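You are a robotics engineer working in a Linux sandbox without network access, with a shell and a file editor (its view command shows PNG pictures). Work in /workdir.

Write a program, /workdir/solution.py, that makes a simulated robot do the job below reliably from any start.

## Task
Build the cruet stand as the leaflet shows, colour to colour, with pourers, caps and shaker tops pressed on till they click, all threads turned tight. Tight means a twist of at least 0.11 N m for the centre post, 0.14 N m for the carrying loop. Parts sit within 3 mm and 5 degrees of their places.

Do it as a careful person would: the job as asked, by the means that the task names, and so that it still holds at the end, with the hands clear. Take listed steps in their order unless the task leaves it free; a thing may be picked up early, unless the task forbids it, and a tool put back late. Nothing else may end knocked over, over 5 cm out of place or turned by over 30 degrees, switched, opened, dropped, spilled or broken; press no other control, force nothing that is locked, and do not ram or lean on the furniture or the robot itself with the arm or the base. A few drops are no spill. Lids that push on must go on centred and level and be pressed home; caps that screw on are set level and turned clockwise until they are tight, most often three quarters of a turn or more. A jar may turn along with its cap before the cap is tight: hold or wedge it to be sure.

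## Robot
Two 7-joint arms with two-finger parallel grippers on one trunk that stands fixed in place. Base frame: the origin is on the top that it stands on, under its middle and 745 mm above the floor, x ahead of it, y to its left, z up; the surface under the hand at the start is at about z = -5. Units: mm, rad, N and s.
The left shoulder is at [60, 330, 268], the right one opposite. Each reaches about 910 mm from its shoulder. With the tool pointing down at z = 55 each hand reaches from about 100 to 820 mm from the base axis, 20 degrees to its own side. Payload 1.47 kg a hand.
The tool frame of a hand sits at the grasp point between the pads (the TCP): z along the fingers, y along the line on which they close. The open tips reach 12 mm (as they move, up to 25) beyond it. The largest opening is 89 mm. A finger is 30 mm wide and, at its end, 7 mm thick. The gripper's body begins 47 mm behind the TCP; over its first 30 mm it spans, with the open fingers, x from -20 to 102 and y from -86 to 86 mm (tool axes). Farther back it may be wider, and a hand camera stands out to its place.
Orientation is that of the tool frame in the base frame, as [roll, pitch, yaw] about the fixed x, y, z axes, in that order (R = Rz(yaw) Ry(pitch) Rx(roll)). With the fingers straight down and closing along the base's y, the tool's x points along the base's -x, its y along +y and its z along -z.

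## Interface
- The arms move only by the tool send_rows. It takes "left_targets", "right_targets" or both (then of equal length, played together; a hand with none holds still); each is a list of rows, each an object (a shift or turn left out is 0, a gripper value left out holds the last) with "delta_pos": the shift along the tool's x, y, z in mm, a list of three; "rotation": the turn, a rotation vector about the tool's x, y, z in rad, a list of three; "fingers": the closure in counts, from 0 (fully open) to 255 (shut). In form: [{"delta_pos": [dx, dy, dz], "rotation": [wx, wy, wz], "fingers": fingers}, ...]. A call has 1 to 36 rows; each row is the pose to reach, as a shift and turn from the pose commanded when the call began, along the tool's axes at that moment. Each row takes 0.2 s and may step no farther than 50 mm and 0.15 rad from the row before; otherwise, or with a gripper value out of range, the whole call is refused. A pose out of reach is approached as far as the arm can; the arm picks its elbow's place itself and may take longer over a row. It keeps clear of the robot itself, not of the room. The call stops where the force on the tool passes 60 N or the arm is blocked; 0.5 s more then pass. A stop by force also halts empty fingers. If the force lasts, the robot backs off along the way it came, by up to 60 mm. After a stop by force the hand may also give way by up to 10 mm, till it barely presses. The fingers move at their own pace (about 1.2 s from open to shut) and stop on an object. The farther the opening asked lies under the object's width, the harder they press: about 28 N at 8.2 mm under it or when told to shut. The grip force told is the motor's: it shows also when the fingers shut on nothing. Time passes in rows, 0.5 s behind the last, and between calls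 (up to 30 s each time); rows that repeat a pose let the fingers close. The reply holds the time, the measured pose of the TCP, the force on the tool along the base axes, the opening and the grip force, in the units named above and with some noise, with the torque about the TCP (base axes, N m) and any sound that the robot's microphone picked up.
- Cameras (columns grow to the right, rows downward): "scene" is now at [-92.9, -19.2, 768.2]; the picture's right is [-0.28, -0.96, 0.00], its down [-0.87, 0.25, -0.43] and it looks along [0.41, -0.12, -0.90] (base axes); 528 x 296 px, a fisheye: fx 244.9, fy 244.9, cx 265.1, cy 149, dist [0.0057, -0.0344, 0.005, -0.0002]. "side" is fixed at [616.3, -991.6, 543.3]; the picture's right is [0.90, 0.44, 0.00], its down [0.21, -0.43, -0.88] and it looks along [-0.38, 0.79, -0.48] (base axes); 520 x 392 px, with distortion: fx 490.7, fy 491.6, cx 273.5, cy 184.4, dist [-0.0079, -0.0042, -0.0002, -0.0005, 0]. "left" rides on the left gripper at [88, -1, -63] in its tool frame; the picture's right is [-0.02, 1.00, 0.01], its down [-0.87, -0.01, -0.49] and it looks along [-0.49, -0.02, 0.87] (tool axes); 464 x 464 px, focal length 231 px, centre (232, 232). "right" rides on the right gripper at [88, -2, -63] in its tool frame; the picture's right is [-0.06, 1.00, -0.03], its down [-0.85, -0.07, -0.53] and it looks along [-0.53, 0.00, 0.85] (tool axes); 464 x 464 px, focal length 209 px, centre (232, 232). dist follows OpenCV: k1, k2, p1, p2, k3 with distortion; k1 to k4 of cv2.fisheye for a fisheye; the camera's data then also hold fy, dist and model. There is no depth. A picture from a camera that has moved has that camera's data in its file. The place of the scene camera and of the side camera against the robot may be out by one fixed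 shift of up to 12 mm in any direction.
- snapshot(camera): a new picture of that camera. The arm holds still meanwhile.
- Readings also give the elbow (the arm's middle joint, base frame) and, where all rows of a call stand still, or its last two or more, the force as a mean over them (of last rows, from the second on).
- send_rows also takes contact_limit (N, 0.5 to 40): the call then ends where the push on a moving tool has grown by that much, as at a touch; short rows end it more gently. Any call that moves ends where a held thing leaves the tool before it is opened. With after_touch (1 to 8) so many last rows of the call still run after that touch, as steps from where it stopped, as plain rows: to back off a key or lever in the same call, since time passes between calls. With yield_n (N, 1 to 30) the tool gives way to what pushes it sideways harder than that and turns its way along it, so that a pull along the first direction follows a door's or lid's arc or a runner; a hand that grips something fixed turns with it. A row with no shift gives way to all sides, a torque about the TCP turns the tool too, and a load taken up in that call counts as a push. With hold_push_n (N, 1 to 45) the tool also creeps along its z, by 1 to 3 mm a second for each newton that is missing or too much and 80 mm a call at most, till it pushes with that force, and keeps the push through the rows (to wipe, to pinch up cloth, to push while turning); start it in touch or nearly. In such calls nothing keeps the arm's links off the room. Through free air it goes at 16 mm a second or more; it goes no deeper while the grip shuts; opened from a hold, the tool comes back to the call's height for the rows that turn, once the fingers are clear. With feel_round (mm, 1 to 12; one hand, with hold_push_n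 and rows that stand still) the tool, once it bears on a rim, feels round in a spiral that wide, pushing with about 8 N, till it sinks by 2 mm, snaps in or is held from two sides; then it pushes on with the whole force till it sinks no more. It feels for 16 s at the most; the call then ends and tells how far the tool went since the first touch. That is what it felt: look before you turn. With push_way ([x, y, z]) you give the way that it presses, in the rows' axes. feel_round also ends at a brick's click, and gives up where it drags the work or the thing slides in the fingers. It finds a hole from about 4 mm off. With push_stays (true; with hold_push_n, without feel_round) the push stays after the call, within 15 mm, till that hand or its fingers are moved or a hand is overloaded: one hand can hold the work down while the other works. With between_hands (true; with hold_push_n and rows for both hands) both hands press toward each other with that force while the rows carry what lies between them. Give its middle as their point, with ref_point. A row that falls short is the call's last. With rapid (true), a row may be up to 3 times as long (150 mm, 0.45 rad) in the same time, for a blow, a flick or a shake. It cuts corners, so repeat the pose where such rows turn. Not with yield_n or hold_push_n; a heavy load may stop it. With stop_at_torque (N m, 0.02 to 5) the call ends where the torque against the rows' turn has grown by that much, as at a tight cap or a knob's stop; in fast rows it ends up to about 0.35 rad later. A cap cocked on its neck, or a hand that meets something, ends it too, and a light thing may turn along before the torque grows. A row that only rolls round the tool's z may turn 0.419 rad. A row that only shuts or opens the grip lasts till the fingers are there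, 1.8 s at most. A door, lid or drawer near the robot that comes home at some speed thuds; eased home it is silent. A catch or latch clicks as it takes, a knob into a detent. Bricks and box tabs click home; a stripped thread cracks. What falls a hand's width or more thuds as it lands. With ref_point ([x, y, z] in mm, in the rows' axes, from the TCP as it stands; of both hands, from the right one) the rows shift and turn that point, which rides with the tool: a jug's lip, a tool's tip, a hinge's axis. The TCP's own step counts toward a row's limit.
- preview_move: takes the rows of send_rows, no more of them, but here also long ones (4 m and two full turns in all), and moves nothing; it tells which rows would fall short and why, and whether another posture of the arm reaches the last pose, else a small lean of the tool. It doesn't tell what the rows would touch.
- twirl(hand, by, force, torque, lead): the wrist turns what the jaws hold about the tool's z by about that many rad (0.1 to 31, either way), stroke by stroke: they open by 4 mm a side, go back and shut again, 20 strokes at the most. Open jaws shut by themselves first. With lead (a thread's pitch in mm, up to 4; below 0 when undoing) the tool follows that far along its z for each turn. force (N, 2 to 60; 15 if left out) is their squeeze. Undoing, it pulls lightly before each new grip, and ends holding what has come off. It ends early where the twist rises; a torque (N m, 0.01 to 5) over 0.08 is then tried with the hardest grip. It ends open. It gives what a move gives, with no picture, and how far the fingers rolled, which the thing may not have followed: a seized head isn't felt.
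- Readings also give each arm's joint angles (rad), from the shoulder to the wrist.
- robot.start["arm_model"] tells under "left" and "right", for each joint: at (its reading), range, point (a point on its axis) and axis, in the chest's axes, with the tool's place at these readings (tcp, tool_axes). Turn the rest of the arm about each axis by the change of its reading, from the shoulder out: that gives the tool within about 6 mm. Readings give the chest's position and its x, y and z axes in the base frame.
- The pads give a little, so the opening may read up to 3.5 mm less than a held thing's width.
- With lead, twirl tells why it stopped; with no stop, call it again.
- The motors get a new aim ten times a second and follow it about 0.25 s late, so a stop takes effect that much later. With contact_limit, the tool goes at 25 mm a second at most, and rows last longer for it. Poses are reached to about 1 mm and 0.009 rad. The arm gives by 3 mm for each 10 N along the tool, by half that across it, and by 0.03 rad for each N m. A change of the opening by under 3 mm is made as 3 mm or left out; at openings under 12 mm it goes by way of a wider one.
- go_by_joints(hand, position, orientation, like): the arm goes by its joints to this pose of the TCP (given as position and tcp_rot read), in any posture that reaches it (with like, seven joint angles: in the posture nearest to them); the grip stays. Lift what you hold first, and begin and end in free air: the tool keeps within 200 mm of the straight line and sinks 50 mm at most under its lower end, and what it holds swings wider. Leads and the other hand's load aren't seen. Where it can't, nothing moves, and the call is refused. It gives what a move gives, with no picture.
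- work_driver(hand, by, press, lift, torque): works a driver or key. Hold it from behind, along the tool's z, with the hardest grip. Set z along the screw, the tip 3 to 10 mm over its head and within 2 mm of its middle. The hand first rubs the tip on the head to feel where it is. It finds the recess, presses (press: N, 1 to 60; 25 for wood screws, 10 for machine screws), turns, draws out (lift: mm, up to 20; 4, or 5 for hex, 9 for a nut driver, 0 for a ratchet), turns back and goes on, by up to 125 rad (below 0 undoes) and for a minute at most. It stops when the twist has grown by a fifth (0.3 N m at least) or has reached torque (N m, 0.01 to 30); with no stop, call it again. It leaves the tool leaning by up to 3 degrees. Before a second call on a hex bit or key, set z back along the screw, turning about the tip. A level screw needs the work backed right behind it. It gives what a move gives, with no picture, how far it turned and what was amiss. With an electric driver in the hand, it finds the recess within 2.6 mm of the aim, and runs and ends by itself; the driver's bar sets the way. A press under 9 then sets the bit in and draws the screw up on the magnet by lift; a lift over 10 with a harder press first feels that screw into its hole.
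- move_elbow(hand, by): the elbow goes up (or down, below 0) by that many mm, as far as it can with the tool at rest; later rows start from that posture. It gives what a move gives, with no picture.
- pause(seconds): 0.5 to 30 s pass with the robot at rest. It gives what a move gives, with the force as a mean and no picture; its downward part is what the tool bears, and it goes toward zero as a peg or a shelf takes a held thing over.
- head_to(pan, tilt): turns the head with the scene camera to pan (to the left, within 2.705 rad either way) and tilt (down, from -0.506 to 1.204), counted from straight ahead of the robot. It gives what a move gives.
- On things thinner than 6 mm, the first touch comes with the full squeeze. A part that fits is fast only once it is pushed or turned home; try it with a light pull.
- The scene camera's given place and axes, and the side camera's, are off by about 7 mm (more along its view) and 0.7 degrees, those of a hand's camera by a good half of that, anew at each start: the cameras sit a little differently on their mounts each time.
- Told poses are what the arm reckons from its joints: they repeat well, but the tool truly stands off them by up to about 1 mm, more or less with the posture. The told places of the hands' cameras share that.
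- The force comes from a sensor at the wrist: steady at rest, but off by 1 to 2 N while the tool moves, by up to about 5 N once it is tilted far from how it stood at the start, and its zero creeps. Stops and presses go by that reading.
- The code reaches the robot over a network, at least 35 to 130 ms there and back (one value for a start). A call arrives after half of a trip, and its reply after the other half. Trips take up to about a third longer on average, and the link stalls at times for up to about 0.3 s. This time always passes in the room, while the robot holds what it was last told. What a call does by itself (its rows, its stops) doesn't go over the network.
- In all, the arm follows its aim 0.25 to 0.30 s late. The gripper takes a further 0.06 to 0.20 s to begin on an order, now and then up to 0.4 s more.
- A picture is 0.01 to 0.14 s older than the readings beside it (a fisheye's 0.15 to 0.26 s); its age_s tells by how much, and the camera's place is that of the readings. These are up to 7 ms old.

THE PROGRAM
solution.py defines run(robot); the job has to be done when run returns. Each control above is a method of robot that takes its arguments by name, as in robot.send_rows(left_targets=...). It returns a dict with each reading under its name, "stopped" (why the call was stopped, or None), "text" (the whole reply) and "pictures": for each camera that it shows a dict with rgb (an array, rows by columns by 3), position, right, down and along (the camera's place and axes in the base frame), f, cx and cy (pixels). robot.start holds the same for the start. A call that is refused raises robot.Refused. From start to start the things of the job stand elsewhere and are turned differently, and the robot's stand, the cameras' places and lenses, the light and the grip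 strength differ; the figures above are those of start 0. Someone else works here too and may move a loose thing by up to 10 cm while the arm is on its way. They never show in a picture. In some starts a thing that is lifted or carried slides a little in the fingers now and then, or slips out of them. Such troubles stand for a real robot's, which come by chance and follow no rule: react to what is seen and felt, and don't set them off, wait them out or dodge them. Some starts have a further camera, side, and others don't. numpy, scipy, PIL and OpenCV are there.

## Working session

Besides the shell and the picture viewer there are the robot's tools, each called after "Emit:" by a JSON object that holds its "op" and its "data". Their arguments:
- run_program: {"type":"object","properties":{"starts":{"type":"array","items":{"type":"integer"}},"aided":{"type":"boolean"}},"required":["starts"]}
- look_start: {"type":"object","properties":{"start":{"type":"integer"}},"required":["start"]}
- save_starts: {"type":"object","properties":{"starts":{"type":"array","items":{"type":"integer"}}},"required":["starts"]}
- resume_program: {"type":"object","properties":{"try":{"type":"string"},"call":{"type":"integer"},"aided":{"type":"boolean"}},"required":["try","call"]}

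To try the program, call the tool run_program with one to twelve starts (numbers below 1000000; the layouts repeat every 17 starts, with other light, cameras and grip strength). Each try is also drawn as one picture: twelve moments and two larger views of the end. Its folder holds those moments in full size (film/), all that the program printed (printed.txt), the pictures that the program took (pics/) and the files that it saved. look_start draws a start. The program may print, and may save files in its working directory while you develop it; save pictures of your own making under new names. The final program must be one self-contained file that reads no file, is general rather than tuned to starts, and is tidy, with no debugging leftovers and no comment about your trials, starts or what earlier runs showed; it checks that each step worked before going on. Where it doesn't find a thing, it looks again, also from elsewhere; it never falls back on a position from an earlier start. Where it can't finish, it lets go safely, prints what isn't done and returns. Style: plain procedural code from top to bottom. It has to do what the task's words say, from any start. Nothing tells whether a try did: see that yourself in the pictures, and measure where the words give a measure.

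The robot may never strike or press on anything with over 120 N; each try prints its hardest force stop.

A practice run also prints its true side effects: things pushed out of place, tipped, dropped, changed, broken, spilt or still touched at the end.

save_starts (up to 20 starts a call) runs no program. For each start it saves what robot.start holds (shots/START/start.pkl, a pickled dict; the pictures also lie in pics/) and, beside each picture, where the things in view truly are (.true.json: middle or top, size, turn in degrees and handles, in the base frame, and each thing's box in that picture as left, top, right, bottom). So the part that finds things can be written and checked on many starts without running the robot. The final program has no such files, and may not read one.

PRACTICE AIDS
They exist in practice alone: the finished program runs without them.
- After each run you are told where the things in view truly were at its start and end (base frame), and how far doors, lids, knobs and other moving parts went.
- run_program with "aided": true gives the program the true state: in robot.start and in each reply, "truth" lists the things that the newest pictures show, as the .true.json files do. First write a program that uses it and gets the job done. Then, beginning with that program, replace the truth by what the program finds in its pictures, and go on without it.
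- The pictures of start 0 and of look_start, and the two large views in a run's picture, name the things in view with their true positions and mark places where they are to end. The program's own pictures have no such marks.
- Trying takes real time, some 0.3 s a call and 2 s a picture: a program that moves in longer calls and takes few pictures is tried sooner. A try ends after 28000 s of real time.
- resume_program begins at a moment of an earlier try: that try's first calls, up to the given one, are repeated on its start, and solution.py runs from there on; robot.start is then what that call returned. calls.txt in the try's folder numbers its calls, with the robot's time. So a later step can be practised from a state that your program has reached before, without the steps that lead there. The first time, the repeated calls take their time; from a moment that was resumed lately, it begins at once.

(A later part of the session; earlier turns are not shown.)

```bash
cd /workdir/dev && cat p3_eye.py p4_shape.py p5_parts.py
```

```text
# ---------------------------------------------------------------- pictures

def camera(view):
    """The place and the axes of a view's camera, corrected by how it sits on its mount."""
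    mount = W['mount'][view['hand']]
    return view['place'] + view['axes'] @ mount[:3], view['axes'] @ Rot.from_rotvec(mount[3:]).as_matrix()


def project(view, X):
    eye, axes = camera(view)
    d = (X - eye) @ axes
    return d[..., :2] / np.maximum(d[..., 2:], 1.0) * view['f'] + view['centre']


def sample(image, pixels):
    """The image's values at the pixels; 0 outside of it."""
    flat = pixels.reshape(-1, 2).astype(np.float32)
    rows = np.pad(flat, ((0, 1000 - len(flat) % 1000), (0, 0))).reshape(-1, 1000, 2)
    values = cv2.remap(image, np.clip(rows, -9, 9000), None, cv2.INTER_LINEAR)
    return values.reshape((-1,) + image.shape[2:])[:len(flat)].reshape(pixels.shape[:-1] + image.shape[2:])


BALL = unit(np.random.default_rng(0).normal(size=(100, 3)))


def cover(view, mask, balls):
    """Clears the mask where the hull of some balls (x, y, z, radius) stands in the picture."""
    eye, axes = camera(view)
    X = (balls[:, None, :3] + balls[:, None, 3:] * BALL).reshape(-1, 3)
    X = X[(X - eye) @ axes[:, 2] > 10]
    if len(X) > 2:
        cv2.fillConvexPoly(mask, cv2.convexHull(project(view, X).astype(np.int32)), 0)


def edge_field(rgb):
    """The edges of a picture as vectors of twice their normal's angle, 1 long where an edge is plain."""
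    level = 8 * (cv2.GaussianBlur(rgb.mean(2), (0, 0), 2)[..., None] + 20)
    gx, gy = cv2.Sobel(rgb, -1, 1, 0) / level, cv2.Sobel(rgb, -1, 0, 1) / level
    field = np.dstack([(gx * gx - gy * gy).mean(2), (2 * gx * gy).mean(2)])
    power = (gx * gx + gy * gy).mean(2)
    return cv2.GaussianBlur(field / (power[..., None] + 0.04 ** 2), (0, 0), 0.7)


def snap(hand):
    """A new view of a hand's camera. Its mask `clear` leaves out what the robot itself hides."""
    reply = W['robot'].snapshot(camera=hand)
    picture = reply['pictures'][hand]
    rgb = cv2.GaussianBlur(np.asarray(picture['rgb'], np.float32), (0, 0), 0.7)
    view = dict(hand=hand, place=np.array(picture['position'], float), f=picture['f'], rgb=rgb,
                axes=Rot.from_matrix(np.c_[picture['right'], picture['down'], picture['along']]).as_matrix(),
                centre=np.array([picture['cx'], picture['cy']]) - 0.5, clear=np.zeros(rgb.shape[:2], np.float32))
    view['clear'][4:-4, 4:-4] = 1
    (p, R), balls = tool_pose(hand), hand_balls(opening(hand))
    for group in (balls[:20], balls[20:40], balls[40:43], balls[43:46], balls[46:64]):
        cover(view, view['clear'], np.c_[group[:, :3] @ R.T + p, 1.25 * group[:, 3] + 1])
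    view['edges'] = edges = edge_field(rgb)
    view['corners'] = cv2.GaussianBlur(np.linalg.norm(edges, axis=2), (0, 0), 6) - np.linalg.norm(cv2.GaussianBlur(edges, (0, 0), 6), axis=2)
    view['albedo'] = rgb / (2 * cv2.medianBlur(rgb.mean(2).astype(np.uint8), 101)[..., None].astype(np.float32) + 1)
    keep(view, picture, reply.get('truth'))  # DEV
    return view


# For each colour: its hue and how far that may stray (degrees), and the saturation at which it begins.
HUES = dict(blue=(220, 25, 0.3), orange=(22, 11, 0.4), green=(132, 25, 0.25), yellow=(46, 11, 0.4), red=(1, 12, 0.4))


def likeness(rgb, colour):
    """How well pixels (1 is white) match a colour, from 0 to 1."""
    hue, saturation, value = cv2.cvtColor(np.float32(rgb).reshape(1, -1, 3), cv2.COLOR_RGB2HSV)[0].T
    if colour == 'black':
        match = np.clip((0.5 - value) / 0.2, 0, 1) * np.clip((0.6 - saturation) / 0.25, 0, 1)
    else:
        middle, stray, least = HUES[colour]
        match = np.exp(-0.5 * (((hue - middle + 180) % 360 - 180) / stray) ** 2) * np.clip((saturation - least) / 0.2, 0, 1)
    return match.reshape(np.shape(rgb)[:-1])


# ---------------------------------------------------------------- shapes

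def solid(profile, at=(0, 0, 0), axis=UP):
    """A turned body. Its profile is a polygon of (radius, height), counterclockwise."""
    profile = np.array(profile, float)
    mask = np.zeros((int(4 * profile[:, 1].max()) + 9, int(4 * profile[:, 0].max()) + 5), np.uint8)
    cv2.fillPoly(mask, [np.round((profile + [0, 1]) * 64).astype(np.int32)], 1, shift=4)
    return dict(profile=profile, at=np.array(at, float), axis=np.array(axis, float), mask=cv2.erode(mask, np.ones((3, 3))) > 0)


def tube(inner, outer, height, **place):
    return solid([(inner, 0), (outer, 0), (outer, height), (inner, height)], **place)


def inside(shape, X):
    hit = np.zeros(X.shape[:-1], bool)
    for s in shape:
        d = X - s['at']
        z = d @ s['axis']
        r = np.sqrt(np.maximum((d * d).sum(-1) - z * z, 0))
        rows, columns = s['mask'].shape
        hit |= s['mask'][np.clip(np.round(4 * z + 4).astype(int), 0, rows - 1), np.minimum(np.round(4 * r).astype(int), columns - 1)]
    return hit


def contours(s, eye):
    """Points on the rims and on the sides of a turned body as seen from eye, with their tangents."""
    a, profile = s['axis'], s['profile']
    height = (eye - s['at']) @ a
    u = eye - s['at'] - height * a + 1e-6
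    distance, u = np.linalg.norm(u), unit(u)
    v = np.cross(a, u)
    sides = np.roll(profile, -1, 0) - profile
    normals = unit(np.c_[sides[:, 1], -sides[:, 0]])
    points, tangents = [], []
    for i, ((r, z), (dr, dz)) in enumerate(zip(profile, sides)):
        angle = (np.arange(int(2 * r)) + 0.5) * 2 * np.pi / max(int(2 * r), 1)
        faces = [(distance * np.cos(angle) - r) * n[0] + (height - z) * n[1] > 0 for n in (normals[i - 1], normals[i])]
        angle = angle[(faces[0] != faces[1]) | (faces[0] & (normals[i - 1] @ normals[i] < 0.5))]
        out = np.cos(angle)[:, None] * u + np.sin(angle)[:, None] * v
        points.append(r * out + z * a)
        tangents.append(np.cross(a, out))
        cosine = (r + (height - z) * dr / dz) / distance if dz and r else 1
        for sign in (-1, 1) if abs(cosine) < 1 else ():
            out = cosine * u + sign * np.sqrt(1 - cosine ** 2) * v
            count = int(np.hypot(dr, dz) / 3 + 0.5)
            t = (np.arange(count)[:, None] + 0.5) / max(count, 1)
            points.append((r + t * dr) * out + (z + t * dz) * a)
            tangents.append(np.tile(unit(dr * out + dz * a), (count, 1)))
    return np.vstack(points) + s['at'], np.vstack(tangents)


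def outline(shape, eye):
    """The edges of a shape that show from eye: points, tangents, and which lie against the background."""
    X, T = (np.vstack(rows) for rows in zip(*(contours(s, eye) for s in shape)))
    ray, steps = unit(eye - X)[:, None], np.r_[1:12, 12:60:2, 60:150:5][:, None]
    shown = ~inside(shape, X[:, None] + ray * steps).any(1)
    X, T, ray = X[shown], T[shown], ray[shown]
    across = 0.8 * unit(np.cross(T, ray[:, 0]))
    behind = [inside(shape, Y[:, None] + ray * np.r_[-steps, [[0]], steps]).any(1) for Y in (X + across, X - across)]
    return X, T, behind[0] != behind[1]


def find_edges(view, image, X, T, reach):
    """For outline points: how a shift moves each across its edge, the way to that edge, and a weight."""
    across = unit(np.cross(T, camera(view)[0] - X))
    pixel = project(view, X)
    normal = unit(project(view, X + 0.1 * T) - pixel) @ [[0, 1], [-1, 0]]
    gain = ((project(view, X + 0.1 * across) - pixel) * normal).sum(1) * 10
    t = np.arange(-reach - 1, reach + 1.01, 0.25)
    values = sample(image, pixel[:, None] + normal[:, None] * t[:, None])
    slope, t = np.linalg.norm(values[:, 6:] - values[:, :-6], axis=2), t[3:-3]
    peak = np.argmax(slope * np.exp(-0.5 * (t / reach) ** 2), 1)
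    top = slope[np.arange(len(X)), peak]
    share = np.maximum(slope - 0.6 * top[:, None], 0) * (np.abs(t - t[peak, None]) < 1.3) + 1e-9
    weight = top ** 2 / (top ** 2 + 100) * (sample(view['clear'], pixel) > 0.99)
    return across * gain[:, None], (share * t).sum(1) / share.sum(1), weight


def fit(shape, p, R, views, spread, grey=1.0, mount_spread=1e-4, reaches=(4, 3, 2, 1.5, 1.5)):
    """Moves a shape till its outline lies on the edges in the views; also gives the share that does.

    spread tells how far it may shift along, and turn about, the base's axes. grey is the weight of
    brightness against colour. With mount_spread 1 the cameras' mounts are fitted along with it."""
    images = [view['rgb'] - (1 - grey) * view['rgb'].mean(2, keepdims=True) for view in views]
    stiffness = 0.25 / np.r_[spread, mount_spread * np.tile([4, 4, 5, 0.008, 0.008, 0.008], 2)] ** 2
    moved, share = np.r_[np.zeros(6), W['mount']['left'], W['mount']['right']] * (mount_spread == 1), 0.0
    for reach in reaches:
        rows, ways, weights, counts = [], [], [], []
        for view, image in zip(views, images):
            eye = camera(view)[0]
            X, T, outer = outline(shape, (eye - p) @ R)
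            X, T = X @ R.T + p, T @ R.T
            shift, way, weight = find_edges(view, image, X, T, reach)
            mounts = [np.hstack([shift @ view['axes'], np.cross(X - eye, shift) @ view['axes']]) * -(view['hand'] == hand) for hand in HANDS]
            rows.append(np.hstack([shift, np.cross(X - p, shift)] + mounts))
            ways.append(way)
            weights.append(weight * np.where(outer, 1, 0.4))
            counts.append(outer & (weight > 0))
        J, way, weight, counted = np.vstack(rows), np.hstack(ways), np.hstack(weights), np.hstack(counts)
        step = np.zeros(18)
        for _ in range(6):
            trust = weight / (1 + ((way - J @ step) / (0.35 * reach)) ** 2)
            step = np.linalg.solve(J.T @ (J * trust[:, None]) + np.diag(stiffness), J.T @ (trust * way) - stiffness * moved)
        moved += step
        p, R, share = p + step[:3], Rot.from_rotvec(step[3:6]).as_matrix() @ R, trust[counted].sum() / (counted.sum() + 10)
        W['mount']['left'] += step[6:12]
        W['mount']['right'] += step[12:]
    return p, R, share


# ---------------------------------------------------------------- the parts

# The wells, counterclockwise round the base. The first lies 30 degrees left of the board's x.
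COLOURS = ('blue', 'black', 'orange', 'green', 'yellow', 'red')
CRUETS, SHAKERS = ('black', 'blue', 'red', 'yellow'), ('green', 'orange')
WELLS = {colour: 60 * heading(np.radians(30 + 60 * k)) for k, colour in enumerate(COLOURS)}
BOTTLES, SMALL = ('cruet', 'shaker'), ('pourer', 'cap', 'top')
LYING, OVER = np.pi / 2, np.pi

# Each kind stands on z = 0 of its own frame. middle: the height of the point that it is sought by;
# rests: its tilt, and that point's height over the ground, in the ways that it can rest;
# paint: the radius and the heights at which it shows its colour; period: the turn after which it looks the same.
KINDS = dict(
    base=dict(shape=[tube(0, 25.4, 0.6, at=WELLS[colour] - 0.6 * UP) for colour in HUES], middle=0, period=2 * np.pi),
    plate=dict(shape=[tube(6.5, 14, 12)] + [tube(21.5, 25.5, 3.5, at=at) for at in WELLS.values()],
               radius=85.5, height=12, middle=6, rests=[(0, 14), (0, 7)], period=np.pi / 3, bulk=[(85.5, 0, 4), (14, 4, 12)]),
    cruet=dict(shape=[solid([(0, 0), (19.7, 0), (19.7, 74), (10.5, 88), (10.5, 102), (7.5, 102), (7.5, 88), (0, 88)])],
               radius=20, height=102, middle=70, rests=[(0, 70), (LYING, 20)], paint=(20, 40, 58),
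               bulk=[(20, 0, 77), (15.5, 77, 85), (10.5, 85, 102)]),
    shaker=dict(shape=[solid([(0, 0), (20, 0), (20, 67), (17.5, 70), (17.5, 78), (13.5, 78), (13.5, 68), (0, 68)])],
                radius=20, height=78, middle=65, rests=[(0, 65), (LYING, 20)], paint=(20, 38, 57)),
    top=dict(shape=[solid([(0, 9), (18, 9), (18, 0), (21.3, 0), (21.3, 11), (18.5, 13), (0, 13)])],
             radius=21.3, height=13, middle=6.5, rests=[(0, 6.5), (LYING, 21.3), (OVER, 6.5)], paint=(12, 13, 13)),
    loop=dict(shape=[tube(0, 12.5, 17), solid([(17 + 3 * np.cos(a), 3 + 3 * np.sin(a)) for a in np.arange(8) * np.pi / 4],
                                             at=(-3, 0, 36.5), axis=(1, 0, 0))],
              radius=20, height=57, middle=17, rests=[(1.815, 12), (0, 17)], period=np.pi, bulk=[(12.5, 0, 20), (20, 20, 57)]),
    post=dict(shape=[solid([(0, 0), (13.5, 0), (13.5, 4), (9, 4), (9, 33), (6, 33), (6, 133), (3, 133), (3, 143), (0, 143)])],
              radius=13.5, height=143, middle=30, rests=[(0, 30), (1.63, 11.7)], bulk=[(13.5, 0, 4), (9, 4, 33), (6, 33, 143)]),
    sleeve=dict(shape=[tube(6.7, 11.5, 89)], radius=11.5, height=89, middle=80, rests=[(0, 80), (LYING, 11.5)]),
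    pourer=dict(shape=[solid([(0, 0), (6, 0), (7, 2), (7, 10), (12.3, 10), (12.3, 20), (3.7, 20), (3.7, 31), (2.3, 39), (0, 39)])],
                radius=12.3, height=39, middle=15, rests=[(LYING, 12.3), (0, 15)], paint=(10, 14, 16),
                bulk=[(7, 0, 10), (12.3, 10, 20), (4, 20, 39)]),
    cap=dict(shape=[solid([(0, 19), (4.2, 19), (4.2, 2.5), (6.2, 0), (9.1, 0), (9.35, 21.3), (7.8, 22.8), (0, 22.8)])],
             radius=9.5, height=23, middle=11.5, rests=[(LYING, 9.5), (0, 11.5), (OVER, 11.5)], paint=(8, 8, 15)))

PARTS = ['post', 'plate', 'sleeve', 'loop'] + [f'{colour} {kind}' for kind, colours in (
    ('cruet', CRUETS), ('shaker', SHAKERS), ('pourer', CRUETS), ('cap', CRUETS), ('top', SHAKERS)) for colour in colours]


def kind_of(name):
    return name.split()[-1]


def colour_of(name):
    return name.split()[0]


def middle_of(name):
    part = W['parts'][name]
    return part['p'] + KINDS[kind_of(name)]['middle'] * part['R'][:, 2]


def part_blocks(name):
    part, kind = W['parts'][name], KINDS[kind_of(name)]
    return [block(part['p'] + (low + high) / 2 * part['R'][:, 2], [0, 0, (high - low) / 2], radius, part['R'])
            for radius, low, high in kind.get('bulk', [(kind['radius'], 0, kind['height'])])]


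def part_balls(name):
    """Balls round a part, in its own frame."""
    kind = KINDS[kind_of(name)]
    if name == 'plate':
        return np.array([[*(r * heading(a) + 4 * UP), 12] for r in (40, 76) for a in np.arange(0, 6.2, 17 / r)])
    return np.array([[0, 0, z, kind['radius'] + 2] for z in np.linspace(6, kind['height'] - 6, int(kind['height'] / 12))])


# ---------------------------------------------------------------- the board

BOARD_TOP, BOARD_THICKNESS = -16.6, 8.0


def on_board(X):
    """Points given in the board's frame, whose origin is the base's middle at the height of the wells' rims."""
    p, R = W['board']
    return np.asarray(X, float) @ R.T + p


def board_block(low, high, radius=0.0):
    low, high = np.array(low, float), np.array(high, float)
    return block(on_board((low + high) / 2 + BOARD_TOP * UP), (high - low) / 2, radius, W['board'][1])


def ground(X):
    """The points of the board or of the table under X."""
    top = W['board'][0][2] + BOARD_TOP
    X = X * [1, 1, 0] + top * UP
    return X - BOARD_THICKNESS * UP * (block_distance(board_block([-132, -451, -8], [234, 451, 0]), X) > 0.5)[..., None]


def grid(middle, half_x, half_y, step):
    x, y = (np.arange(-(half // step), half // step + 1) * step for half in (half_x, half_y))
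    return np.stack(np.meshgrid(x, y, 0.0, indexing='ij'), -1)[:, :, 0] + middle


# ---------------------------------------------------------------- finding parts in pictures

@lru_cache(maxsize=None)
def sketch(kind, toward):
    """Some points of a kind's outline as seen from a direction, and second ones a little along its edges."""
    X, T, outer = outline(KINDS[kind]['shape'], KINDS[kind]['middle'] * UP + 280 * unit(toward))
    order = np.r_[np.arange(len(X)), np.flatnonzero(outer)]
    pick = order[np.linspace(0, len(order) - 1, 40 if kind in SMALL else 70).astype(int)]
    return np.stack([X[pick], X[pick] + 0.3 * T[pick]])


def match(kind, middles, R, views):
    """How well a kind's outline lies on the views' edges, for many places of its middle."""
    total, weight = np.zeros(len(middles)), np.full(len(middles), 0.1)
    for view in views:
        toward = (camera(view)[0] - middles) @ R
        worth = sample(np.maximum(view['clear'], kind in ('base', 'plate')), project(view, middles))
        worth = worth * np.minimum(250 ** 2 / (toward ** 2).sum(1), 2)
        near = worth > 0.25
        if not near.any():
            continue
        toward, spin = unit(toward[near]), 1.0
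        if 'period' not in KINDS[kind]:
            spin = np.exp(1j * bearing(toward.T))[:, None, None]
            toward = np.c_[np.hypot(toward[:, 0], toward[:, 1]), 0 * toward[:, 1], toward[:, 2]]
        steps = np.round(toward * (4 if 'period' in KINDS[kind] else 16))
        _, first, which = np.unique(steps @ [1, 40, 1600], return_index=True, return_inverse=True)
        X = np.stack([sketch(kind, tuple(steps[i])) for i in first])[which]
        flat = (X[..., 0] + 1j * X[..., 1]) * spin
        X = np.stack([flat.real, flat.imag, X[..., 2] - KINDS[kind]['middle']], -1)
        pixels = project(view, (X.reshape(-1, 3) @ R.T).reshape(X.shape) + middles[near, None, None])
        dx, dy = np.moveaxis(pixels[:, 1] - pixels[:, 0], -1, 0)
        (cosine, sine), clear = np.moveaxis(sample(view['edges'], pixels[:, 0]), -1, 0), sample(view['clear'], pixels[:, 0])
        total[near] -= worth[near] * (clear * (cosine * (dx * dx - dy * dy) + sine * 2 * dx * dy) / (dx * dx + dy * dy + 1e-12)).mean(1)
        weight[near] += worth[near] * clear.mean(1)
    return total / weight


def promise(name, X, views):
    """How much the views suggest a part's middle at each point, by colour or by a wealth of edges."""
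    total, weight = 0, 0.3
    for view in views:
        pixels = project(view, X)
        worth = sample(view['clear'], pixels) * np.minimum(400 ** 2 / ((X - camera(view)[0]) ** 2).sum(1), 3)
        if kind_of(name) in SMALL:
            cue = cv2.GaussianBlur(likeness(view['albedo'], colour_of(name)), (0, 0), 2.5) * np.sqrt(view['corners'] + 0.01)
        elif kind_of(name) in BOTTLES:
            cue = cv2.GaussianBlur(np.minimum(view['albedo'].min(2), 0.8), (0, 0), 4)
        else:
            cue = view['corners']
        total, weight = total + worth * np.sqrt(sample(cue, pixels).clip(0)), weight + worth
    return total / weight


def tint(kind, p, R, views):
    """The colour of a part in a pose, with 1 for white."""
    radius, low, high = KINDS[kind]['paint']
    total, weight = np.full(3, 1e-4), 1e-4
    for view in views:
        toward = camera(view)[0] - p - high * R[:, 2]
        side = unit(toward) - (unit(toward) @ R[:, 2]) * R[:, 2]
        ring = p + radius * np.array([turn(R[:, 2], a) @ unit(side) for a in np.linspace(-0.9, 0.9, 7)])
        pixels = project(view, ring + np.linspace(low, high, 7)[:, None, None] * R[:, 2])
        worth, colours = 1e5 * sample(view['clear'], pixels).min() / (toward @ toward), sample(view['albedo'], pixels)
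        if kind in BOTTLES:
            # A label is judged against the white body under it, and by its darker parts, which bear no print.
            below = project(view, ring + 24 * R[:, 2])
            colours = (colours / (sample(view['albedo'], below) + 0.01)).reshape(-1, 3)
            colours = colours[np.argsort(colours.min(1))[:25]]
            worth *= (side @ side) ** 2 * sample(view['clear'], below).min()
        total, weight = total + worth * np.median(colours.reshape(-1, 3), 0), weight + worth
    return total / weight


def label_colour(kind, rgb):
    """The colour, of those that a kind of bottle has, that is nearest to a label's."""
    hue, saturation, value = cv2.cvtColor(np.float32([[rgb]]), cv2.COLOR_RGB2HSV)[0, 0]
    if kind == 'cruet' and value < 0.58:
        return 'black'
    colours = SHAKERS if kind == 'shaker' else CRUETS[1:]
    return min(colours, key=lambda colour: abs(wrap(np.radians(hue - HUES[colour][0])))) if saturation > 0.15 else None


def outline_merit(kind, p, R, views):
    return match(kind, p[None] + KINDS[kind]['middle'] * R[:, 2], R, views)[0]


def merit(name, p, R, views):
    """How well the views show a part in a pose, by its outline and its colour."""
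    kind, share = kind_of(name), 1.0
    if 'paint' in KINDS[kind]:
        rgb = tint(kind, p, R, views)
        share = 0.4 + 0.6 * min(1, 2 * likeness(rgb, colour_of(name)))
        if kind in BOTTLES and label_colour(kind, rgb) == colour_of(name):
            share = max(share, 0.88)
    return share * outline_merit(kind, p, R, views)


def best_poses(name, middles, axes, views, count):
    """The distinct poses, of all with these middles and axes, in which a part matches best: (merit, p, R)."""
    kind, best = kind_of(name), []
    scores = np.array([match(kind, middles, R, views) for R in axes])
    while len(best) < count and scores.max() > -1:
        k, i = np.unravel_index(scores.argmax(), scores.shape)
        p = middles[i] - KINDS[kind]['middle'] * axes[k][:, 2]
        best.append((merit(name, p, axes[k], views), p, axes[k]))
        scores[:, np.linalg.norm(middles - middles[i], axis=1) < 18] = -1
    return best


def likely_middles(name, middles, views):
    """Those of many points that are worth matching: for a small part the ones round the peaks of its promise."""
    worth, near = promise(name, middles, views), []
    order = np.argsort(-worth)
    if kind_of(name) not in SMALL:
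        return middles[order[:1500]]
    middles = left = middles[order[:4000]]
    while len(left) and len(near) < 16:
        near.append(middles[np.linalg.norm(middles - left[0], axis=1) < 9])
        left = left[np.linalg.norm(left - left[0], axis=1) > 15]
    return np.vstack(near)


def search(name, places, views, count=3, lift=0):
    """The poses in which a part matches best, resting lift over the ground at any of the places: (merit, p, R), best first."""
    kind, info, found = kind_of(name), KINDS[kind_of(name)], []
    for tilt, height in info['rests']:
        middles = ground(places) + (height + lift) * UP
        middles = likely_middles(name, middles, views) if len(middles) > 400 else middles
        period = 2 * np.pi if np.sin(tilt) > 0.3 else info.get('period', 0.01)
        step = 8 / max(info['radius'], info['middle'], info['height'] - info['middle'], 24)
        axes = [turn(UP, yaw) @ turn([0, 1, 0], tilt) for yaw in np.linspace(0, period, int(period / step) + 1, endpoint=False)]
        for _, p, R in best_poses(name, middles, axes, views, count):
            near = grid(p + info['middle'] * R[:, 2], 2.4, 2.4, 1.2).reshape(-1, 3)
            found += best_poses(name, near, [turn(UP, k * step / 3) @ R for k in (0, 1, -1)[:len(axes)]], views, 1)
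        found.sort(key=lambda f: -f[0])
        if info['height'] > 50 and found[0][0] > 0.4:
            break
    return found[:count]


def block_balls(b):
    """Points whose hull is a block."""
    ring = np.array([heading(a) for a in np.arange(0.2, 6.28, 0.39)])
    X = np.vstack([np.sign(ring) * b['half'] + b['radius'] * ring + z * UP for z in (-b['half'][2], b['half'][2])])
    return np.c_[X @ b['axes'].T + b['middle'], np.full(len(X), 2.0)]


def without(views, blocks):
    """Copies of the views in which the blocks are masked out."""
    views = [dict(view, clear=view['clear'].copy()) for view in views]
    for view in views:
        for b in blocks:
            cover(view, view['clear'], block_balls(b))
    return views
```

```bash
cd /workdir/dev && cat p6_survey.py
```

```text
# ---------------------------------------------------------------- what stands around

def ground_blocks():
    """The table and the board, with the board's nests, pegs and strips."""
    blocks = [board_block([-900, -900, -100], [900, 900, -BOARD_THICKNESS]), board_block([-132, -451, -20], [234, 451, 0]),
              board_block([62, 289, 0], [218, 301, 8]), board_block([115, 199, 0], [165, 211, 8])]
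    blocks += [board_block([x, y, 0], [x, y, 9], 13) for x, y in ((-75, 255), (-75, 190), (-70, -270), (-70, -335))]
    return blocks + [board_block([x, y, 0], [x, y, 15], 5) for x, y in ((55, -145), (140, 265))]


def standing_blocks(but=()):
    """All that stands on the table or beside it, but for some parts."""
    held = [grip['name'] for grip in W['held'].values()]
    parts = [b for name in W['parts'] if name not in but and name not in held for b in part_blocks(name)]
    return robot_blocks() + W['fixtures'] + [block(W['base'][0] - 10 * UP, [0, 0, 10], 92)] + parts


def obstacles(but=()):
    if 'board' not in W:
        return robot_blocks() + [block([400, 0, 0], [600, 900, 170])]
    walls = [board_block([-1500, 745, -800], [1500, 900, 1500]), block([-500, 0, 0], [120, 2000, 1500])]
    return ground_blocks() + standing_blocks(but) + walls + W['unseen']


def held_balls(hand):
    if hand not in W['held']:
        return np.zeros((0, 4))
    grip = W['held'][hand]
    balls = part_balls(grip['name'])
    return np.c_[balls[:, :3] @ grip['R'].T + grip['p'], balls[:, 3]]


# ---------------------------------------------------------------- looking

CAMERA_AT, CAMERA_RAY = np.array([88.0, 0, -63]), np.array([-np.sin(0.35), 0, np.cos(0.35)])


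def nearer_hand(X):
    return 'left' if X[1] > 0 else 'right'


def look(hand, target, distance, wish, but=()):
    """A view of a point from about a distance, or None. wish(way to the camera, tool axes) rates the poses."""
    if not park(other_hand(hand)):
        return None
    R = np.array([tool_axes(yaw, tilt) for tilt in (-0.75, -0.55, -0.35, -0.15, 0.1, 0.35, 0.7, 0.95, 1.15)
                  for yaw in np.arange(12) * np.pi / 6] * 3)
    farther = np.repeat([1, 1.25, 1.6], len(R) // 3)
    way = -R @ CAMERA_RAY
    p = target + distance * farther[:, None] * way - R @ CAMERA_AT
    blocks = obstacles()
    gap = tool_gaps(p, R, np.vstack([hand_balls(89), held_balls(hand), [45, 0, -30, 30], [0, 0, -15, 25]]), blocks).min(1)
    sight = gaps(target + way[:, None] * np.linspace(25, distance, 14)[:, None], np.zeros(14), standing_blocks(but)).min(1)
    cost = wish(way, R) + 5 * (farther - 1) + 0.3 * np.clip(12 - sight, 0, 16) + np.where(gap > 18, 0, np.inf)
    for some in np.array_split(np.argsort(cost)[:np.isfinite(cost).sum()], [30, 100]):
        if len(some):
            q, strain = find_postures(hand, p[some, None], R[some, None], blocks, joints(hand))
            total = cost[some] + strain + 0.4 * np.abs(q - joints(hand)).max(1)
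            for k in np.argsort(total)[:3]:
                if np.isfinite(total[k]) and travel(hand, q[k]):
                    set_opening(hand, opening(hand) if hand in W['held'] else 89)
                    return snap(hand)
    return None


def look_round(hand, target, distance, count, but=(), slant=0.6, views=()):
    """Adds views of a point, each from a new direction, slant off the vertical."""
    views = list(views)
    for _ in range(count):
        had = [unit(camera(view)[0] - target) for view in views]
        view = look(hand, target, distance, lambda way, R: 8 * (np.arccos(way[:, 2].clip(0, 1)) - slant) ** 2
                    + sum(12 * np.maximum(way @ other - 0.6, 0) for other in had), but)
        views += [view] if view else []
    return views


# ---------------------------------------------------------------- the survey

RIMS = KINDS['base']['shape']


def blend(X, views, cue):
    """The mean over the views of a cue (a function of a view's pixels) at each point."""
    total, weight = 0, 0.3
    for view in views:
        pixels = project(view, X)
        clear = sample(view['clear'], pixels)
        total, weight = total + clear * cue(sample(view['rgb'], pixels) / (2 * np.median(view['rgb'][::8, ::8]))), weight + clear
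    return total / weight


def find_base(views):
    """The base's rough pose, from the colours of its wells: (score, p, R)."""
    X, best = grid([380, 0, 18], 400, 600, 4), (0, None, None)
    maps = {colour: blend(X, views, lambda rgb: likeness(rgb, colour)) for colour in HUES}
    spots = {colour: cv2.GaussianBlur(m, (0, 0), 3) - cv2.GaussianBlur(m, (0, 0), 9) for colour, m in maps.items()}
    for yaw in np.arange(0, 6.28, 0.08):
        R = turn(UP, yaw)
        score = sum(np.sqrt(np.roll(spots[c], -np.round(R @ WELLS[c] / 4)[:2].astype(int), (0, 1)).clip(0)) for c in HUES)
        if score.max() > best[0]:
            best = (score.max(), X.reshape(-1, 3)[score.argmax()], R)
    return best


def calibrate():
    """Finds the base, and from many views of it how each camera sits on its hand. Gives those views."""
    views, score = [], 0
    for roll in (1.5, 0.0, -1.5):
        for hand, inward in zip(HANDS, (-roll, roll)) if score < 2.4 else ():
            q = np.r_[W['park'][hand][:6], inward]
            if travel(hand, q) or park(other_hand(hand)) and travel(hand, q):
                views.append(snap(hand))
                score, p, R = find_base(views)
    log('base', score, p)  # DEV
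    if score < 1.8:
        return []
    W['board'] = W['base'] = fit(RIMS, p, R, views, [20, 20, 3, 1e-4, 1e-4, 0.3], 0.1, 1, (5, 4, 3, 2))[:2]
    W['unseen'] = [board_block([-250, -700, 0], [400, 700, 150]), board_block([325, -350, 0], [600, 350, 265])]
    choose_parks(p[1])
    for hand in HANDS:
        ahead = bearing(p - W['arm'][hand]['point'][0])
        for yaw, tilt, distance in ((2.1, -0.35, 250), (0.5, -0.35, 250), (0.3, 0.95, 330), (-1.0, 0.35, 270), (-2.1, -0.35, 250)):
            wanted = tool_axes(ahead + yaw, tilt)
            view = look(hand, W['base'][0], distance, lambda way, R: 6 * (3 - (R * wanted).sum((1, 2))))
            views += [view] if view else []
    p, R, share = fit(RIMS, *W['base'], views, [20, 20, 10, 1e-4, 1e-4, 0.3], 0.1, 1, (9, 7, 5, 3, 2, 1.5, 1.5))
    log('calibrated', p, np.degrees(bearing(R[:, 0])), share, *[W['mount'][h] * [1, 1, 1, 200, 200, 200] for h in HANDS])  # DEV
    W['board'] = W['base'] = (p, R)
    return views if share > 0.3 else []


def find_fixtures(views):
    """The leaflet, which leans back behind the board, and any other large pale thing on the table."""
    slope, foot = turn([0, 1, 0], -np.radians(60)), np.array([243, 0, BOARD_TOP - BOARD_THICKNESS])
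    sheet = on_board(grid([70, 0, 0], 60, 480, 4) @ slope.T + foot)
    pale = blend(sheet, views, lambda rgb: rgb.min(-1) / (rgb.max(-1) + 0.01) * np.minimum(rgb.min(-1), 0.6)).mean(0)
    y = 4 * np.convolve(pale, np.ones(105), 'same').argmax() - 480
    middle = slope @ [150, y, -35] + foot
    W['fixtures'] = [block(on_board(middle), [152, 214, 38], 0, W['board'][1] @ slope), board_block([350, y - 214, -8], [470, y + 214, 150])]
    places = grid([50, -30, BOARD_TOP + 10], 330, 650, 8)
    pale = blend(on_board(places), without(views, standing_blocks()), lambda rgb: (rgb[..., 1] > 0.58) & (rgb[..., 0] > 0.92 * rgb[..., 1]))
    pale = (cv2.blur(np.float32(pale), (7, 7)) > 0.75) & (ground(on_board(places))[..., 2] < W['board'][0][2] + BOARD_TOP - 1)
    count, labels = cv2.connectedComponents(pale.astype(np.uint8))
    for X in (places[labels == label] for label in range(1, count)):
        if len(X) > 25:
            W['fixtures'].append(board_block([*X.min(0)[:2], -8], [*X.max(0)[:2], 25]))
            log('pale', X.min(0), X.max(0))  # DEV
    log('leaflet', y)  # DEV


def free_places(places, but=()):
    places = places.reshape(-1, 3)
    for b in standing_blocks(but):
        places = places[block_distance(b, ground(places) + 10 * UP) > 4]
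    return places


def find_parts(places, views):
    """Looks for the parts over the places. The plain ones are taken first; what is found is no false match for the next."""
    for least in (0.38, 0.1):
        for kind in ('plate', 'shaker', 'cruet', 'top', 'cap', 'pourer', 'loop', 'post', 'sleeve'):
            for name in (name for name in PARTS if kind_of(name) == kind and name not in W['parts']):
                found = search(name, free_places(places), without(views, standing_blocks()), 6 if kind in BOTTLES else 4)
                score, p, R = found[0]
                log('found', name, score, p, R[:, 2], [round(float(f[0]), 2) for f in found[1:]])  # DEV
                if score > least:
                    W['parts'][name] = dict(p=p, R=R)


def scan_table(lean=np.zeros(3)):
    """Views of the whole table, from above or from the side that lean gives."""
    views = []
    for x, y in ((150, -220), (170, -450), (-110, -470), (-150, -200), (-150, 200), (-110, 450), (150, 450), (150, 220)):
        target = on_board([x, y, BOARD_TOP])
        for hand in (nearer_hand(target), other_hand(nearer_hand(target))):
            view = look(hand, target, 290, lambda way, R: 20 * (1 - way @ unit(UP + lean)))
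            if view:
                views.append(view)
                break
    return views


def table_places():
    return on_board(grid([40, -20, 0], 340, 640, 3.5))


def survey():
    views = calibrate()
    if not views:
        return False
    views += scan_table()
    W['board'] = W['base'] = fit(RIMS, *W['base'], views, [20, 20, 10, 1e-4, 1e-4, 0.3], 0.1, 1, (2, 1.5, 1.5))[:2]
    log('calibrated', W['base'][0], *[W['mount'][h] * [1, 1, 1, 200, 200, 200] for h in HANDS])  # DEV
    find_fixtures(views)
    find_parts(table_places(), views[2:])
    W['unseen'] = []
    for hand in (other_hand(nearer_hand(W['base'][0])), nearer_hand(W['base'][0])):
        views += look_round(hand, W['base'][0], 140, 2)
    W['board'] = W['base'] = fit(RIMS, *W['base'], without(views, [b for name in W['parts'] for b in part_blocks(name)]), [20, 20, 10, 1e-4, 1e-4, 0.3], 0.1, 1, (3, 2, 1.5, 1.5))[:2]
    log('calibrated', W['base'][0], *[W['mount'][h] * [1, 1, 1, 200, 200, 200] for h in HANDS])  # DEV
    return True
```

```bash
cd /workdir/dev && cat p7_grip.py
```

```text
# ---------------------------------------------------------------- planning a grip

# For each kind: the height at which it is taken, its width there, how far the tips go past that point,
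# and the tool's leans against its axis (degrees; below 0 the camera's side is lowered) with their costs.
SMALL_LEANS = {0: 0, -20: 0, -35: 0.5, -45: 0, -60: 0.7, -75: 2.5, 60: 2, 75: 2.5, 90: 4}
BOTTLE_LEANS = {-20: 0, -30: 0.3, -45: 1, -60: 3, 60: 3, 75: 4}
GRIPS = dict(post=(106, 12, 20, {0: 0, -45: 5, -60: 6}), plate=(2, 29.2, 6.5, {0: 0, -10: 3}),
             sleeve=(72, 23, 14, {0: 0, -20: 0.7, 20: 0.7, -45: 3, -60: 4}),
             loop=(11, 25, 3.5, {-45: 0.3, -52: 0, -60: 0, -68: 1.5, -76: 4}),
             cruet=(64, 39.4, 13, BOTTLE_LEANS), shaker=(57, 40, 12, BOTTLE_LEANS),
             pourer=(17, 24.6, 8, SMALL_LEANS), cap=(16, 19, 7, SMALL_LEANS), top=(7, 42.6, 6, {-15: 0, -20: 0.5, -27: 2, -45: 6}))
RING_GRIP = (36.5, 40, 9, {0: 0, -20: 1})


def grip_for(name):
    """A loop that stands is taken by its ring, as the ground leaves no room beside its hub."""
    return RING_GRIP if name == 'loop' and W['parts'][name]['R'][2, 2] > 0.7 else GRIPS[kind_of(name)]


def way_back(kind):
    """How far the tool has to stand back from its grip to be clear of the part."""
    height, _, depth, _ = GRIPS[kind]
    return 35 if kind == 'loop' else max(35, KINDS[kind]['height'] - height + depth + 14)


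def path_gaps(p, R, width, blocks):
    """The least free space of the fingers and of the rest of the hand on paths (paths x places) of the tool."""
    gap = tool_gaps(p.reshape(-1, 3), np.repeat(R, p.shape[1], 0), hand_balls(width), blocks).reshape(*p.shape[:2], -1).min(1)
    return gap[:, :FINGER_BALLS].min(1), gap[:, FINGER_BALLS:].min(1)


def gap_cost(fingers, body):
    return np.where((fingers > 0.5) & (body > 3), 0.4 * np.maximum(6 - fingers, 0) + 0.2 * np.maximum(15 - body, 0), np.inf)


def reach_cost(hand, p, R, cost, most, coming_from):
    """Adds the arm's cost to those of the cheapest paths; gives the postures at their starts, too."""
    q, total = np.zeros((len(p), 7)), np.full(len(p), np.inf)
    some = np.argsort(cost)[:min(most, np.isfinite(cost).sum())]
    if len(some):
        q[some], total[some] = find_postures(hand, p[some], np.repeat(R[some, None], p.shape[1], 1), obstacles(), coming_from)
    return q, total + cost


def ways_to_take(name, skew):
    """Grips that are free to take a part as it rests: paths of the tool (approach, grip, lifted), axes, openings, costs.

    skew turns the grips about the upright; a quarter turn takes a lying part by its ends."""
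    kind, part, info = kind_of(name), W['parts'][name], KINDS[kind_of(name)]
    height, width, depth, leans = grip_for(name)
    frame, rows = part['R'], []
    if 'period' not in info:
        frame = turn(UP, bearing(frame[:, 2])) @ turn([0, 1, 0], np.arccos(np.clip(frame[2, 2], -1, 1)))
    if skew or frame[2, 2] < -0.7:
        height = info['height'] / 2 if kind in SMALL else height
        width = np.cos(skew) * width + abs(np.sin(skew)) * (info['height'] if abs(skew) > 1 else 25)
    if frame[2, 2] < -0.7:
        leans = {-135: 1, 135: 0, 150: 0.5}
    for lean, cost in leans.items():
        for spin in np.arange(0, 6.28, info.get('period', np.pi / 12)):
            R = turn(UP, skew) @ frame @ tool_axes(spin, np.radians(lean))
            # The plate is taken through two neighbouring rings; upright, the hand has the hub on its camera's side.
            point = height * UP + (52 if lean else -52) * (kind == 'plate') * heading(spin)
            # A small part is held by the pads' lower corners, and the loop's hub so that they miss its ring.
            aside = -11.5 if kind == 'loop' and lean < -30 else 14 * R[2, 0] * R[2, 2] * (kind in SMALL)
            on_pad = [aside, 0, tip_reach(width) - depth]
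            if R[2, 2] < -0.45 and abs(R[2, 1]) < 0.55:
                rows.append((part['p'] + frame @ point - R @ on_pad, R, cost + 6 * abs(R[2, 1]), lean))
    at, R, cost, lean = (np.array(column * 2) for column in zip(*rows))
    play = np.repeat([12.0, 7.0], len(rows))
    p = at[:, None] + np.stack([-way_back(kind) * R[:, :, 2], -12 * R[:, :, 2], 0 * at, 0 * at + 40 * UP], 1)
    for half in (play == 12, play == 7):
        low = half.copy()
        for _ in range(9):
            low[low] = np.minimum(*(path_gaps(p[low, 2:3], R[low], width + extra, ground_blocks())[0] for extra in (0, play[half][0]))) < 1.5
            if not low.any():
                break
            p[low] += UP
        short = (p[half, 2, 2] - at[half, 2]) * -R[half, 2, 2] / max(depth, 6)
        fingers, body = path_gaps(p[half], R[half], width + play[half][0], standing_blocks([name]))
        body = np.minimum(body, path_gaps(p[half], R[half], width + play[half][0], obstacles([name]))[1])
        cost[half] += gap_cost(fingers, body) + np.where(low[half] | (short > 0.65), np.inf, 6 * short ** 2)
    for missed_p, missed_R in W['missed']:
        cost += 5 * (np.linalg.norm(at - missed_p, axis=1) < 20) * np.exp(4 * ((R * missed_R).sum((1, 2)) - 3))
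    return p, R, width + play, cost + 1.5 * (play == 7), lean


def grip_on(name, p, R):
    """How a part sits in the hand once the fingers shut on it in a pose: the pads square it and centre it."""
    kind, part = kind_of(name), W['parts'][name]
    axis = R.T @ part['R'][:, 2]
    by_ends = abs(axis[1]) > 0.8
    height, width = (KINDS[kind]['height'] / 2, KINDS[kind]['height']) if by_ends else grip_for(name)[:2]
    axes = Rot.from_rotvec(np.cross(axis, unit(axis * ([0, 1, 0] if by_ends else [1, 0, 1])))).as_matrix() @ R.T @ part['R']
    return dict(name=name, p=((part['p'] - p) @ R + height * axis) * [1, 0, 1] - height * axes[:, 2], R=axes, width=width)


def ways_to_put(hand, grip, goals, rise, coming_from):
    """For goals (p, R) of a gripped part: the postures rise above them, and the costs."""
    R = np.array([goal_R @ grip['R'].T for _, goal_R in goals])
    at = np.array([goal_p for goal_p, _ in goals]) - R @ grip['p']
    p = np.stack([at + rise * UP, at + rise / 2 * UP, at, at - way_back(kind_of(grip['name'])) * R[:, :, 2]], 1)
    fingers, body = path_gaps(p, R, grip['width'] + 8, obstacles([grip['name']]))
    drop = np.array([goal_p[2] - goals[0][0][2] for goal_p, _ in goals])
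    return reach_cost(hand, p, R, gap_cost(fingers, body) + 0.45 * drop, 24, coming_from)


def plan_grip(name, hands, goals, rise, skews=(0,)):
    """The cheapest way to take a part such that the same hand can set it to one of the goals."""
    best = dict(hand=hands[0], cost=np.inf)
    for skew in skews:
        if best['cost'] < 7:
            break
        p, R, width, cost, lean = ways_to_take(name, skew)
        for hand in hands:
            q, total = reach_cost(hand, p, R, cost + 1.0 * (hand != hands[0]) + 2 * (skew != 0) + 2 * (abs(skew) > 1), 48, joints(hand))
            for k in sorted((np.argmin(np.where(lean == value, total, np.inf)) for value in set(lean[np.isfinite(total)])), key=total.item):
                if total[k] < best['cost']:
                    whole = total[k] + ways_to_put(hand, grip_on(name, p[k, 2], R[k]), goals, rise, q[k])[1].min()
                    if whole < best['cost']:
                        best = dict(hand=hand, path=p[k], R=R[k], q=q[k], width=width[k], cost=whole)
                        best['note'] = (hand, int(lean[k]), round(skew, 1), round(float(cost[k]), 1), round(float(total[k]), 1), round(float(whole), 1))  # DEV
    log('grip', name, best.get('note'), best.get('q'))  # DEV
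    return best


def spare_goals(name, goals, rise):
    """Poses in which a part rests on a free spot of the board, from where it is easily taken to the goals."""
    info, part, best = KINDS[kind_of(name)], W['parts'][name], (np.inf, None)
    tilt, height = info['rests'][int(kind_of(name) == 'top' and part['R'][2, 2] < -0.7)]
    places = on_board(grid([50, 0, BOARD_TOP + height], 130, 400, 25)).reshape(-1, 3)
    room = np.min([block_distance(b, places) + (60 if b['half'][2] < 14 and b['radius'] < 30 else 0)
                   for b in standing_blocks([name]) + ground_blocks()[2:]], axis=0)
    worth = np.minimum(room, 125) - 0.06 * np.linalg.norm(places - [400, 0, 0], axis=1)
    for _ in range(3):
        place = places[worth.argmax()]
        worth[np.linalg.norm(places - place, axis=1) < 90] = -np.inf
        hands = (nearer_hand(place), other_hand(nearer_hand(place)))
        for yaw in bearing(W['arm'][hands[0]]['point'][0] - place) + np.array([0, 0.9, -0.9, 1.8, -1.8]):
            if best[0] > 5:
                R = turn(UP, yaw) @ turn([0, 1, 0], tilt)
                W['parts'][name] = dict(p=place - info['middle'] * R[:, 2], R=R)
                best = min(best, (plan_grip(name, hands, goals, rise)['cost'], W['parts'][name]), key=lambda b: b[0])
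    W['parts'][name] = part
    drops = () if best[1] is None else (1, 4, 7, 11) if kind_of(name) in SMALL else (1,)
    return [goal for drop in drops for goal in upright_goals(best[1]['p'] + drop * UP, info.get('period', np.pi / 12), best[1]['R'])]


def upright_goals(p, period=np.pi / 12, R=np.eye(3)):
    return [(p, R @ turn(UP, yaw)) for yaw in np.arange(0, 6.28, period)]


# ---------------------------------------------------------------- measuring and taking

def fit_part(name, p, R, views, loose=False):
    """Refines a part's pose: (merit, p, R). Unless loose, one that rests on a flat foot or a straight side keeps its tilt."""
    kind = kind_of(name)
    tilt = 0.2 if loose or kind in ('plate', 'pourer', 'loop') else 0.002
    grey = 0.3 if kind in SMALL and colour_of(name) != 'black' else 1.0
    p, R, _ = fit(KINDS[kind]['shape'], p, R, views, [8, 8, 0.6 + 20 * tilt, tilt, tilt, 0.3], grey)
    return merit(name, p, R, views), p, R


def locate(name, middle, views):
    """A part's pose near a point: (merit, p, R). If it doesn't plainly rest on the ground, it may on an edge or on another thing."""
    places = grid(middle, 14, 14, 1.5).reshape(-1, 3)
    best = fit_part(name, *search(name, places, views, 1)[0][1:], views)
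    if best[0] < 0.48:
        _, p, R = max((search(name, places, views, 1, lift)[0] for lift in (-8, -4, 0, 4, 8, 14)), key=lambda f: f[0])
        other = fit_part(name, p, R, views, True)
        best = other if other[0] > best[0] + 0.06 else best
    return best


def hole_shows(p, R, views):
    """Over 0 if a cap's hole is at its lower end: an open end is shaded unevenly, a closed one evenly."""
    disc, shifts = (grid([0, 0, 0], half, half, step).reshape(-1, 3) for half, step in ((5.5, 0.5), (1.5, 1.5)))
    disc, total = disc[np.linalg.norm(disc, axis=1) < 5.5], 0
    for view in views:
        for end, sign in ((p, 1), (p + KINDS['cap']['height'] * R[:, 2], -1)):
            facing = -sign * R[:, 2] @ unit(camera(view)[0] - end)
            if facing > 0.25:
                grey = sample(cv2.GaussianBlur(view['rgb'].mean(2), (0, 0), 1), project(view, (disc[:, None] + shifts) @ R.T + end))
                uneven = (grey - (disc + UP) @ np.linalg.lstsq(disc + UP, grey, rcond=None)[0]).std(0) / (grey.mean(0) + 10)
                total += sign * facing ** 2 * np.log(uneven.min() / 0.04 + 0.01)
                log('   end', sign, facing, 100 * uneven.min())  # DEV
    return total


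def measure(hand, name):
    """Looks at a part from close by and corrects its pose. False if it isn't where it was."""
    kind, middle, axis = kind_of(name), middle_of(name), W['parts'][name]['R'][:, 2]
    distance = dict(plate=230, post=230, cruet=180, shaker=170, sleeve=160).get(kind, 150)
    ends = (1, -1) if kind == 'cap' and abs(axis[2]) < 0.7 else ()
    views = [look(hand, middle, 105, lambda way, R: 25 * (1 - way @ unit(end * axis + 0.6 * UP)), [name]) for end in ends]
    views = [view for view in views if view]
    views = look_round(hand, middle, distance, 2 + (kind in ('post', 'cap')) - len(views), [name], views=views)
    if not views:
        return False
    score, p, R = locate(name, middle, views)
    if kind == 'cap' and hole_shows(p, R, views) < 0:
        score, p, R = fit_part(name, p + KINDS[kind]['height'] * R[:, 2], R * [1, -1, -1], views)
    log('measured', name, 0.0, score, 0.0, p, R[:, 2], p + KINDS[kind]['middle'] * R[:, 2] - middle, [v['n'] for v in views])  # DEV
    if score < 0.33:
        return False
    W['parts'][name] = dict(p=p, R=R)
    return True


def find_again(name):
    """Looks for a part that isn't where it was: first round that place, then all over the table from several sides."""
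    last, tried = ground(middle_of(name) if name in W['parts'] else W['base'][0]), []
    for lean in (None, [0, 0, 0], [0.2, 0.6, 0], [0.2, -0.6, 0]):
        W['parts'].pop(name, None)
        W['unseen'] = [block(last, [0, 0, KINDS[kind_of(name)]['height']], 900)]
        views = scan_table(np.array(lean)) if lean else look_round(nearer_hand(last), last, 240, 3, slant=0.4)
        W['unseen'] = []
        places = free_places(table_places() if lean else grid(last, 150, 150, 3))
        for score, p, R in search(name, places, without(views, standing_blocks()), 6)[:3] if views else ():
            log('again', name, lean, score, p)  # DEV
            W['parts'][name] = dict(p=p, R=R)
            if score > 0.22 + 0.15 * any(np.linalg.norm(middle_of(name) - place) < 15 for place in tried):
                tried.append(middle_of(name))
                if measure(nearer_hand(p), name):
                    return True
    W['parts'].pop(name, None)
    return False


def holds(hand):
    return abs(opening(hand) + 1 - W['held'][hand]['width']) < 4.5


def take(name, plan):
    """Picks a part up as planned. False if it has gone, or if the grip fails."""
    hand, part, (above, _, at, lifted) = plan['hand'], W['parts'][name], plan['path']
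    set_opening(hand, plan['width'])
    W['missed'].append((at, plan['R']))
    if not (park(other_hand(hand)) and travel(hand, plan['q'])):
        return False
    score = match(kind_of(name), grid(middle_of(name), 4, 4, 1).reshape(-1, 3), part['R'], [snap(hand)]).max()
    log('still there', name, score)  # DEV
    if score < 0.22:
        return False
    # The plate's rings are so thin that the tips go down till they touch what it rests on.
    deeper = max(at[2] - tip_reach(plan['width']) - part['p'][2] + 4, 0) if name == 'plate' else 0
    if feel_to(hand, at - deeper * UP, plan['R'], 5) < 3 + deeper:
        set_opening(hand, 0)
        W['held'][hand] = grip_on(name, *tool_pose(hand))
        if holds(hand):
            slide(hand, lifted, step=20)
        if holds(hand):
            W['missed'].pop()
            return True
        log('NOTE grip failed', opening(hand))  # DEV
        del W['held'][hand]
        set_opening(hand, plan['width'] + 6)
    else:  # DEV
        log('NOTE blocked', np.linalg.norm(tool_pose(hand)[0] - at))  # DEV
    slide(hand, above + max(tool_pose(hand)[0][2] - at[2], 0) * UP, step=20)
    return False


def check_grip(hand):
    """Looks whether the held part has slid down in the fingers, and allows for that."""
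    grip, view, (p, R) = W['held'][hand], snap(hand), tool_pose(hand)
    kind = kind_of(grip['name'])
    middle = grip['p'] + KINDS[kind]['middle'] * grip['R'][:, 2]
    # How far off the part is hardly shows, so that is left free.
    down, ray = unit(-R[2] * [1, 0, 1]), unit(middle - CAMERA_AT)
    shifts = grid([3, 0, 0], 7, 8, 0.5).reshape(-1, 3)[:, :2]
    scores = match(kind, middle + shifts @ [down, ray], grip['R'], [dict(view, place=(view['place'] - p) @ R, axes=R.T @ view['axes'])])
    slid = shifts[np.argmax(scores - 0.002 * (shifts ** 2).sum(1)), 0]
    log('in hand', grip['name'], slid, scores.max())  # DEV
    if slid > 2 and abs(down @ ray) < 0.92:
        grip['p'] = grip['p'] + slid * down


def held_pose(hand):
    p, R = tool_pose(hand)
    return p + R @ W['held'][hand]['p'], R @ W['held'][hand]['R']


def bring(hand, goals, rise):
    """Carries the held part to rise above the best of the goals. Gives that goal, or None."""
    q, cost = ways_to_put(hand, W['held'][hand], goals, rise, joints(hand))
    for k in np.argsort(cost)[:4]:
        if np.isfinite(cost[k]) and holds(hand) and travel(hand, q[k]) and holds(hand):
            return goals[k]
    return None


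def tool_for(hand, p, R):
    """The tool's pose that puts the held part in a pose."""
    axes = R @ W['held'][hand]['R'].T
    return p - axes @ W['held'][hand]['p'], axes


def draw_off(hand, width, way):
    set_opening(hand, width)
    p, R = W['aim'][hand]
    slide(hand, p - way * R[:, 2], step=20)


def let_go(hand):
    """Opens the fingers a little and draws them off the part."""
    p, R = held_pose(hand)
    grip = W['held'].pop(hand)
    W['parts'][grip['name']] = dict(p=p, R=R)
    draw_off(hand, grip['width'] + 8, way_back(kind_of(grip['name'])))


def put_down(hand, goals):
    """Sets the held part down at the best of the goals, or else under the hand. One that has slipped out is noted as lost."""
    goal = bring(hand, goals, 30) if goals and holds(hand) else None
    if holds(hand):
        p, R = tool_for(hand, *goal) if goal else (ground(tool_pose(hand)[0]), tool_pose(hand)[1])
        feel_to(hand, p - UP, R, 4, 3.0)
        let_go(hand)
    else:
        p, R = held_pose(hand)
        W['parts'][W['held'].pop(hand)['name']] = dict(p=ground(p), R=np.eye(3), lost=True)
```

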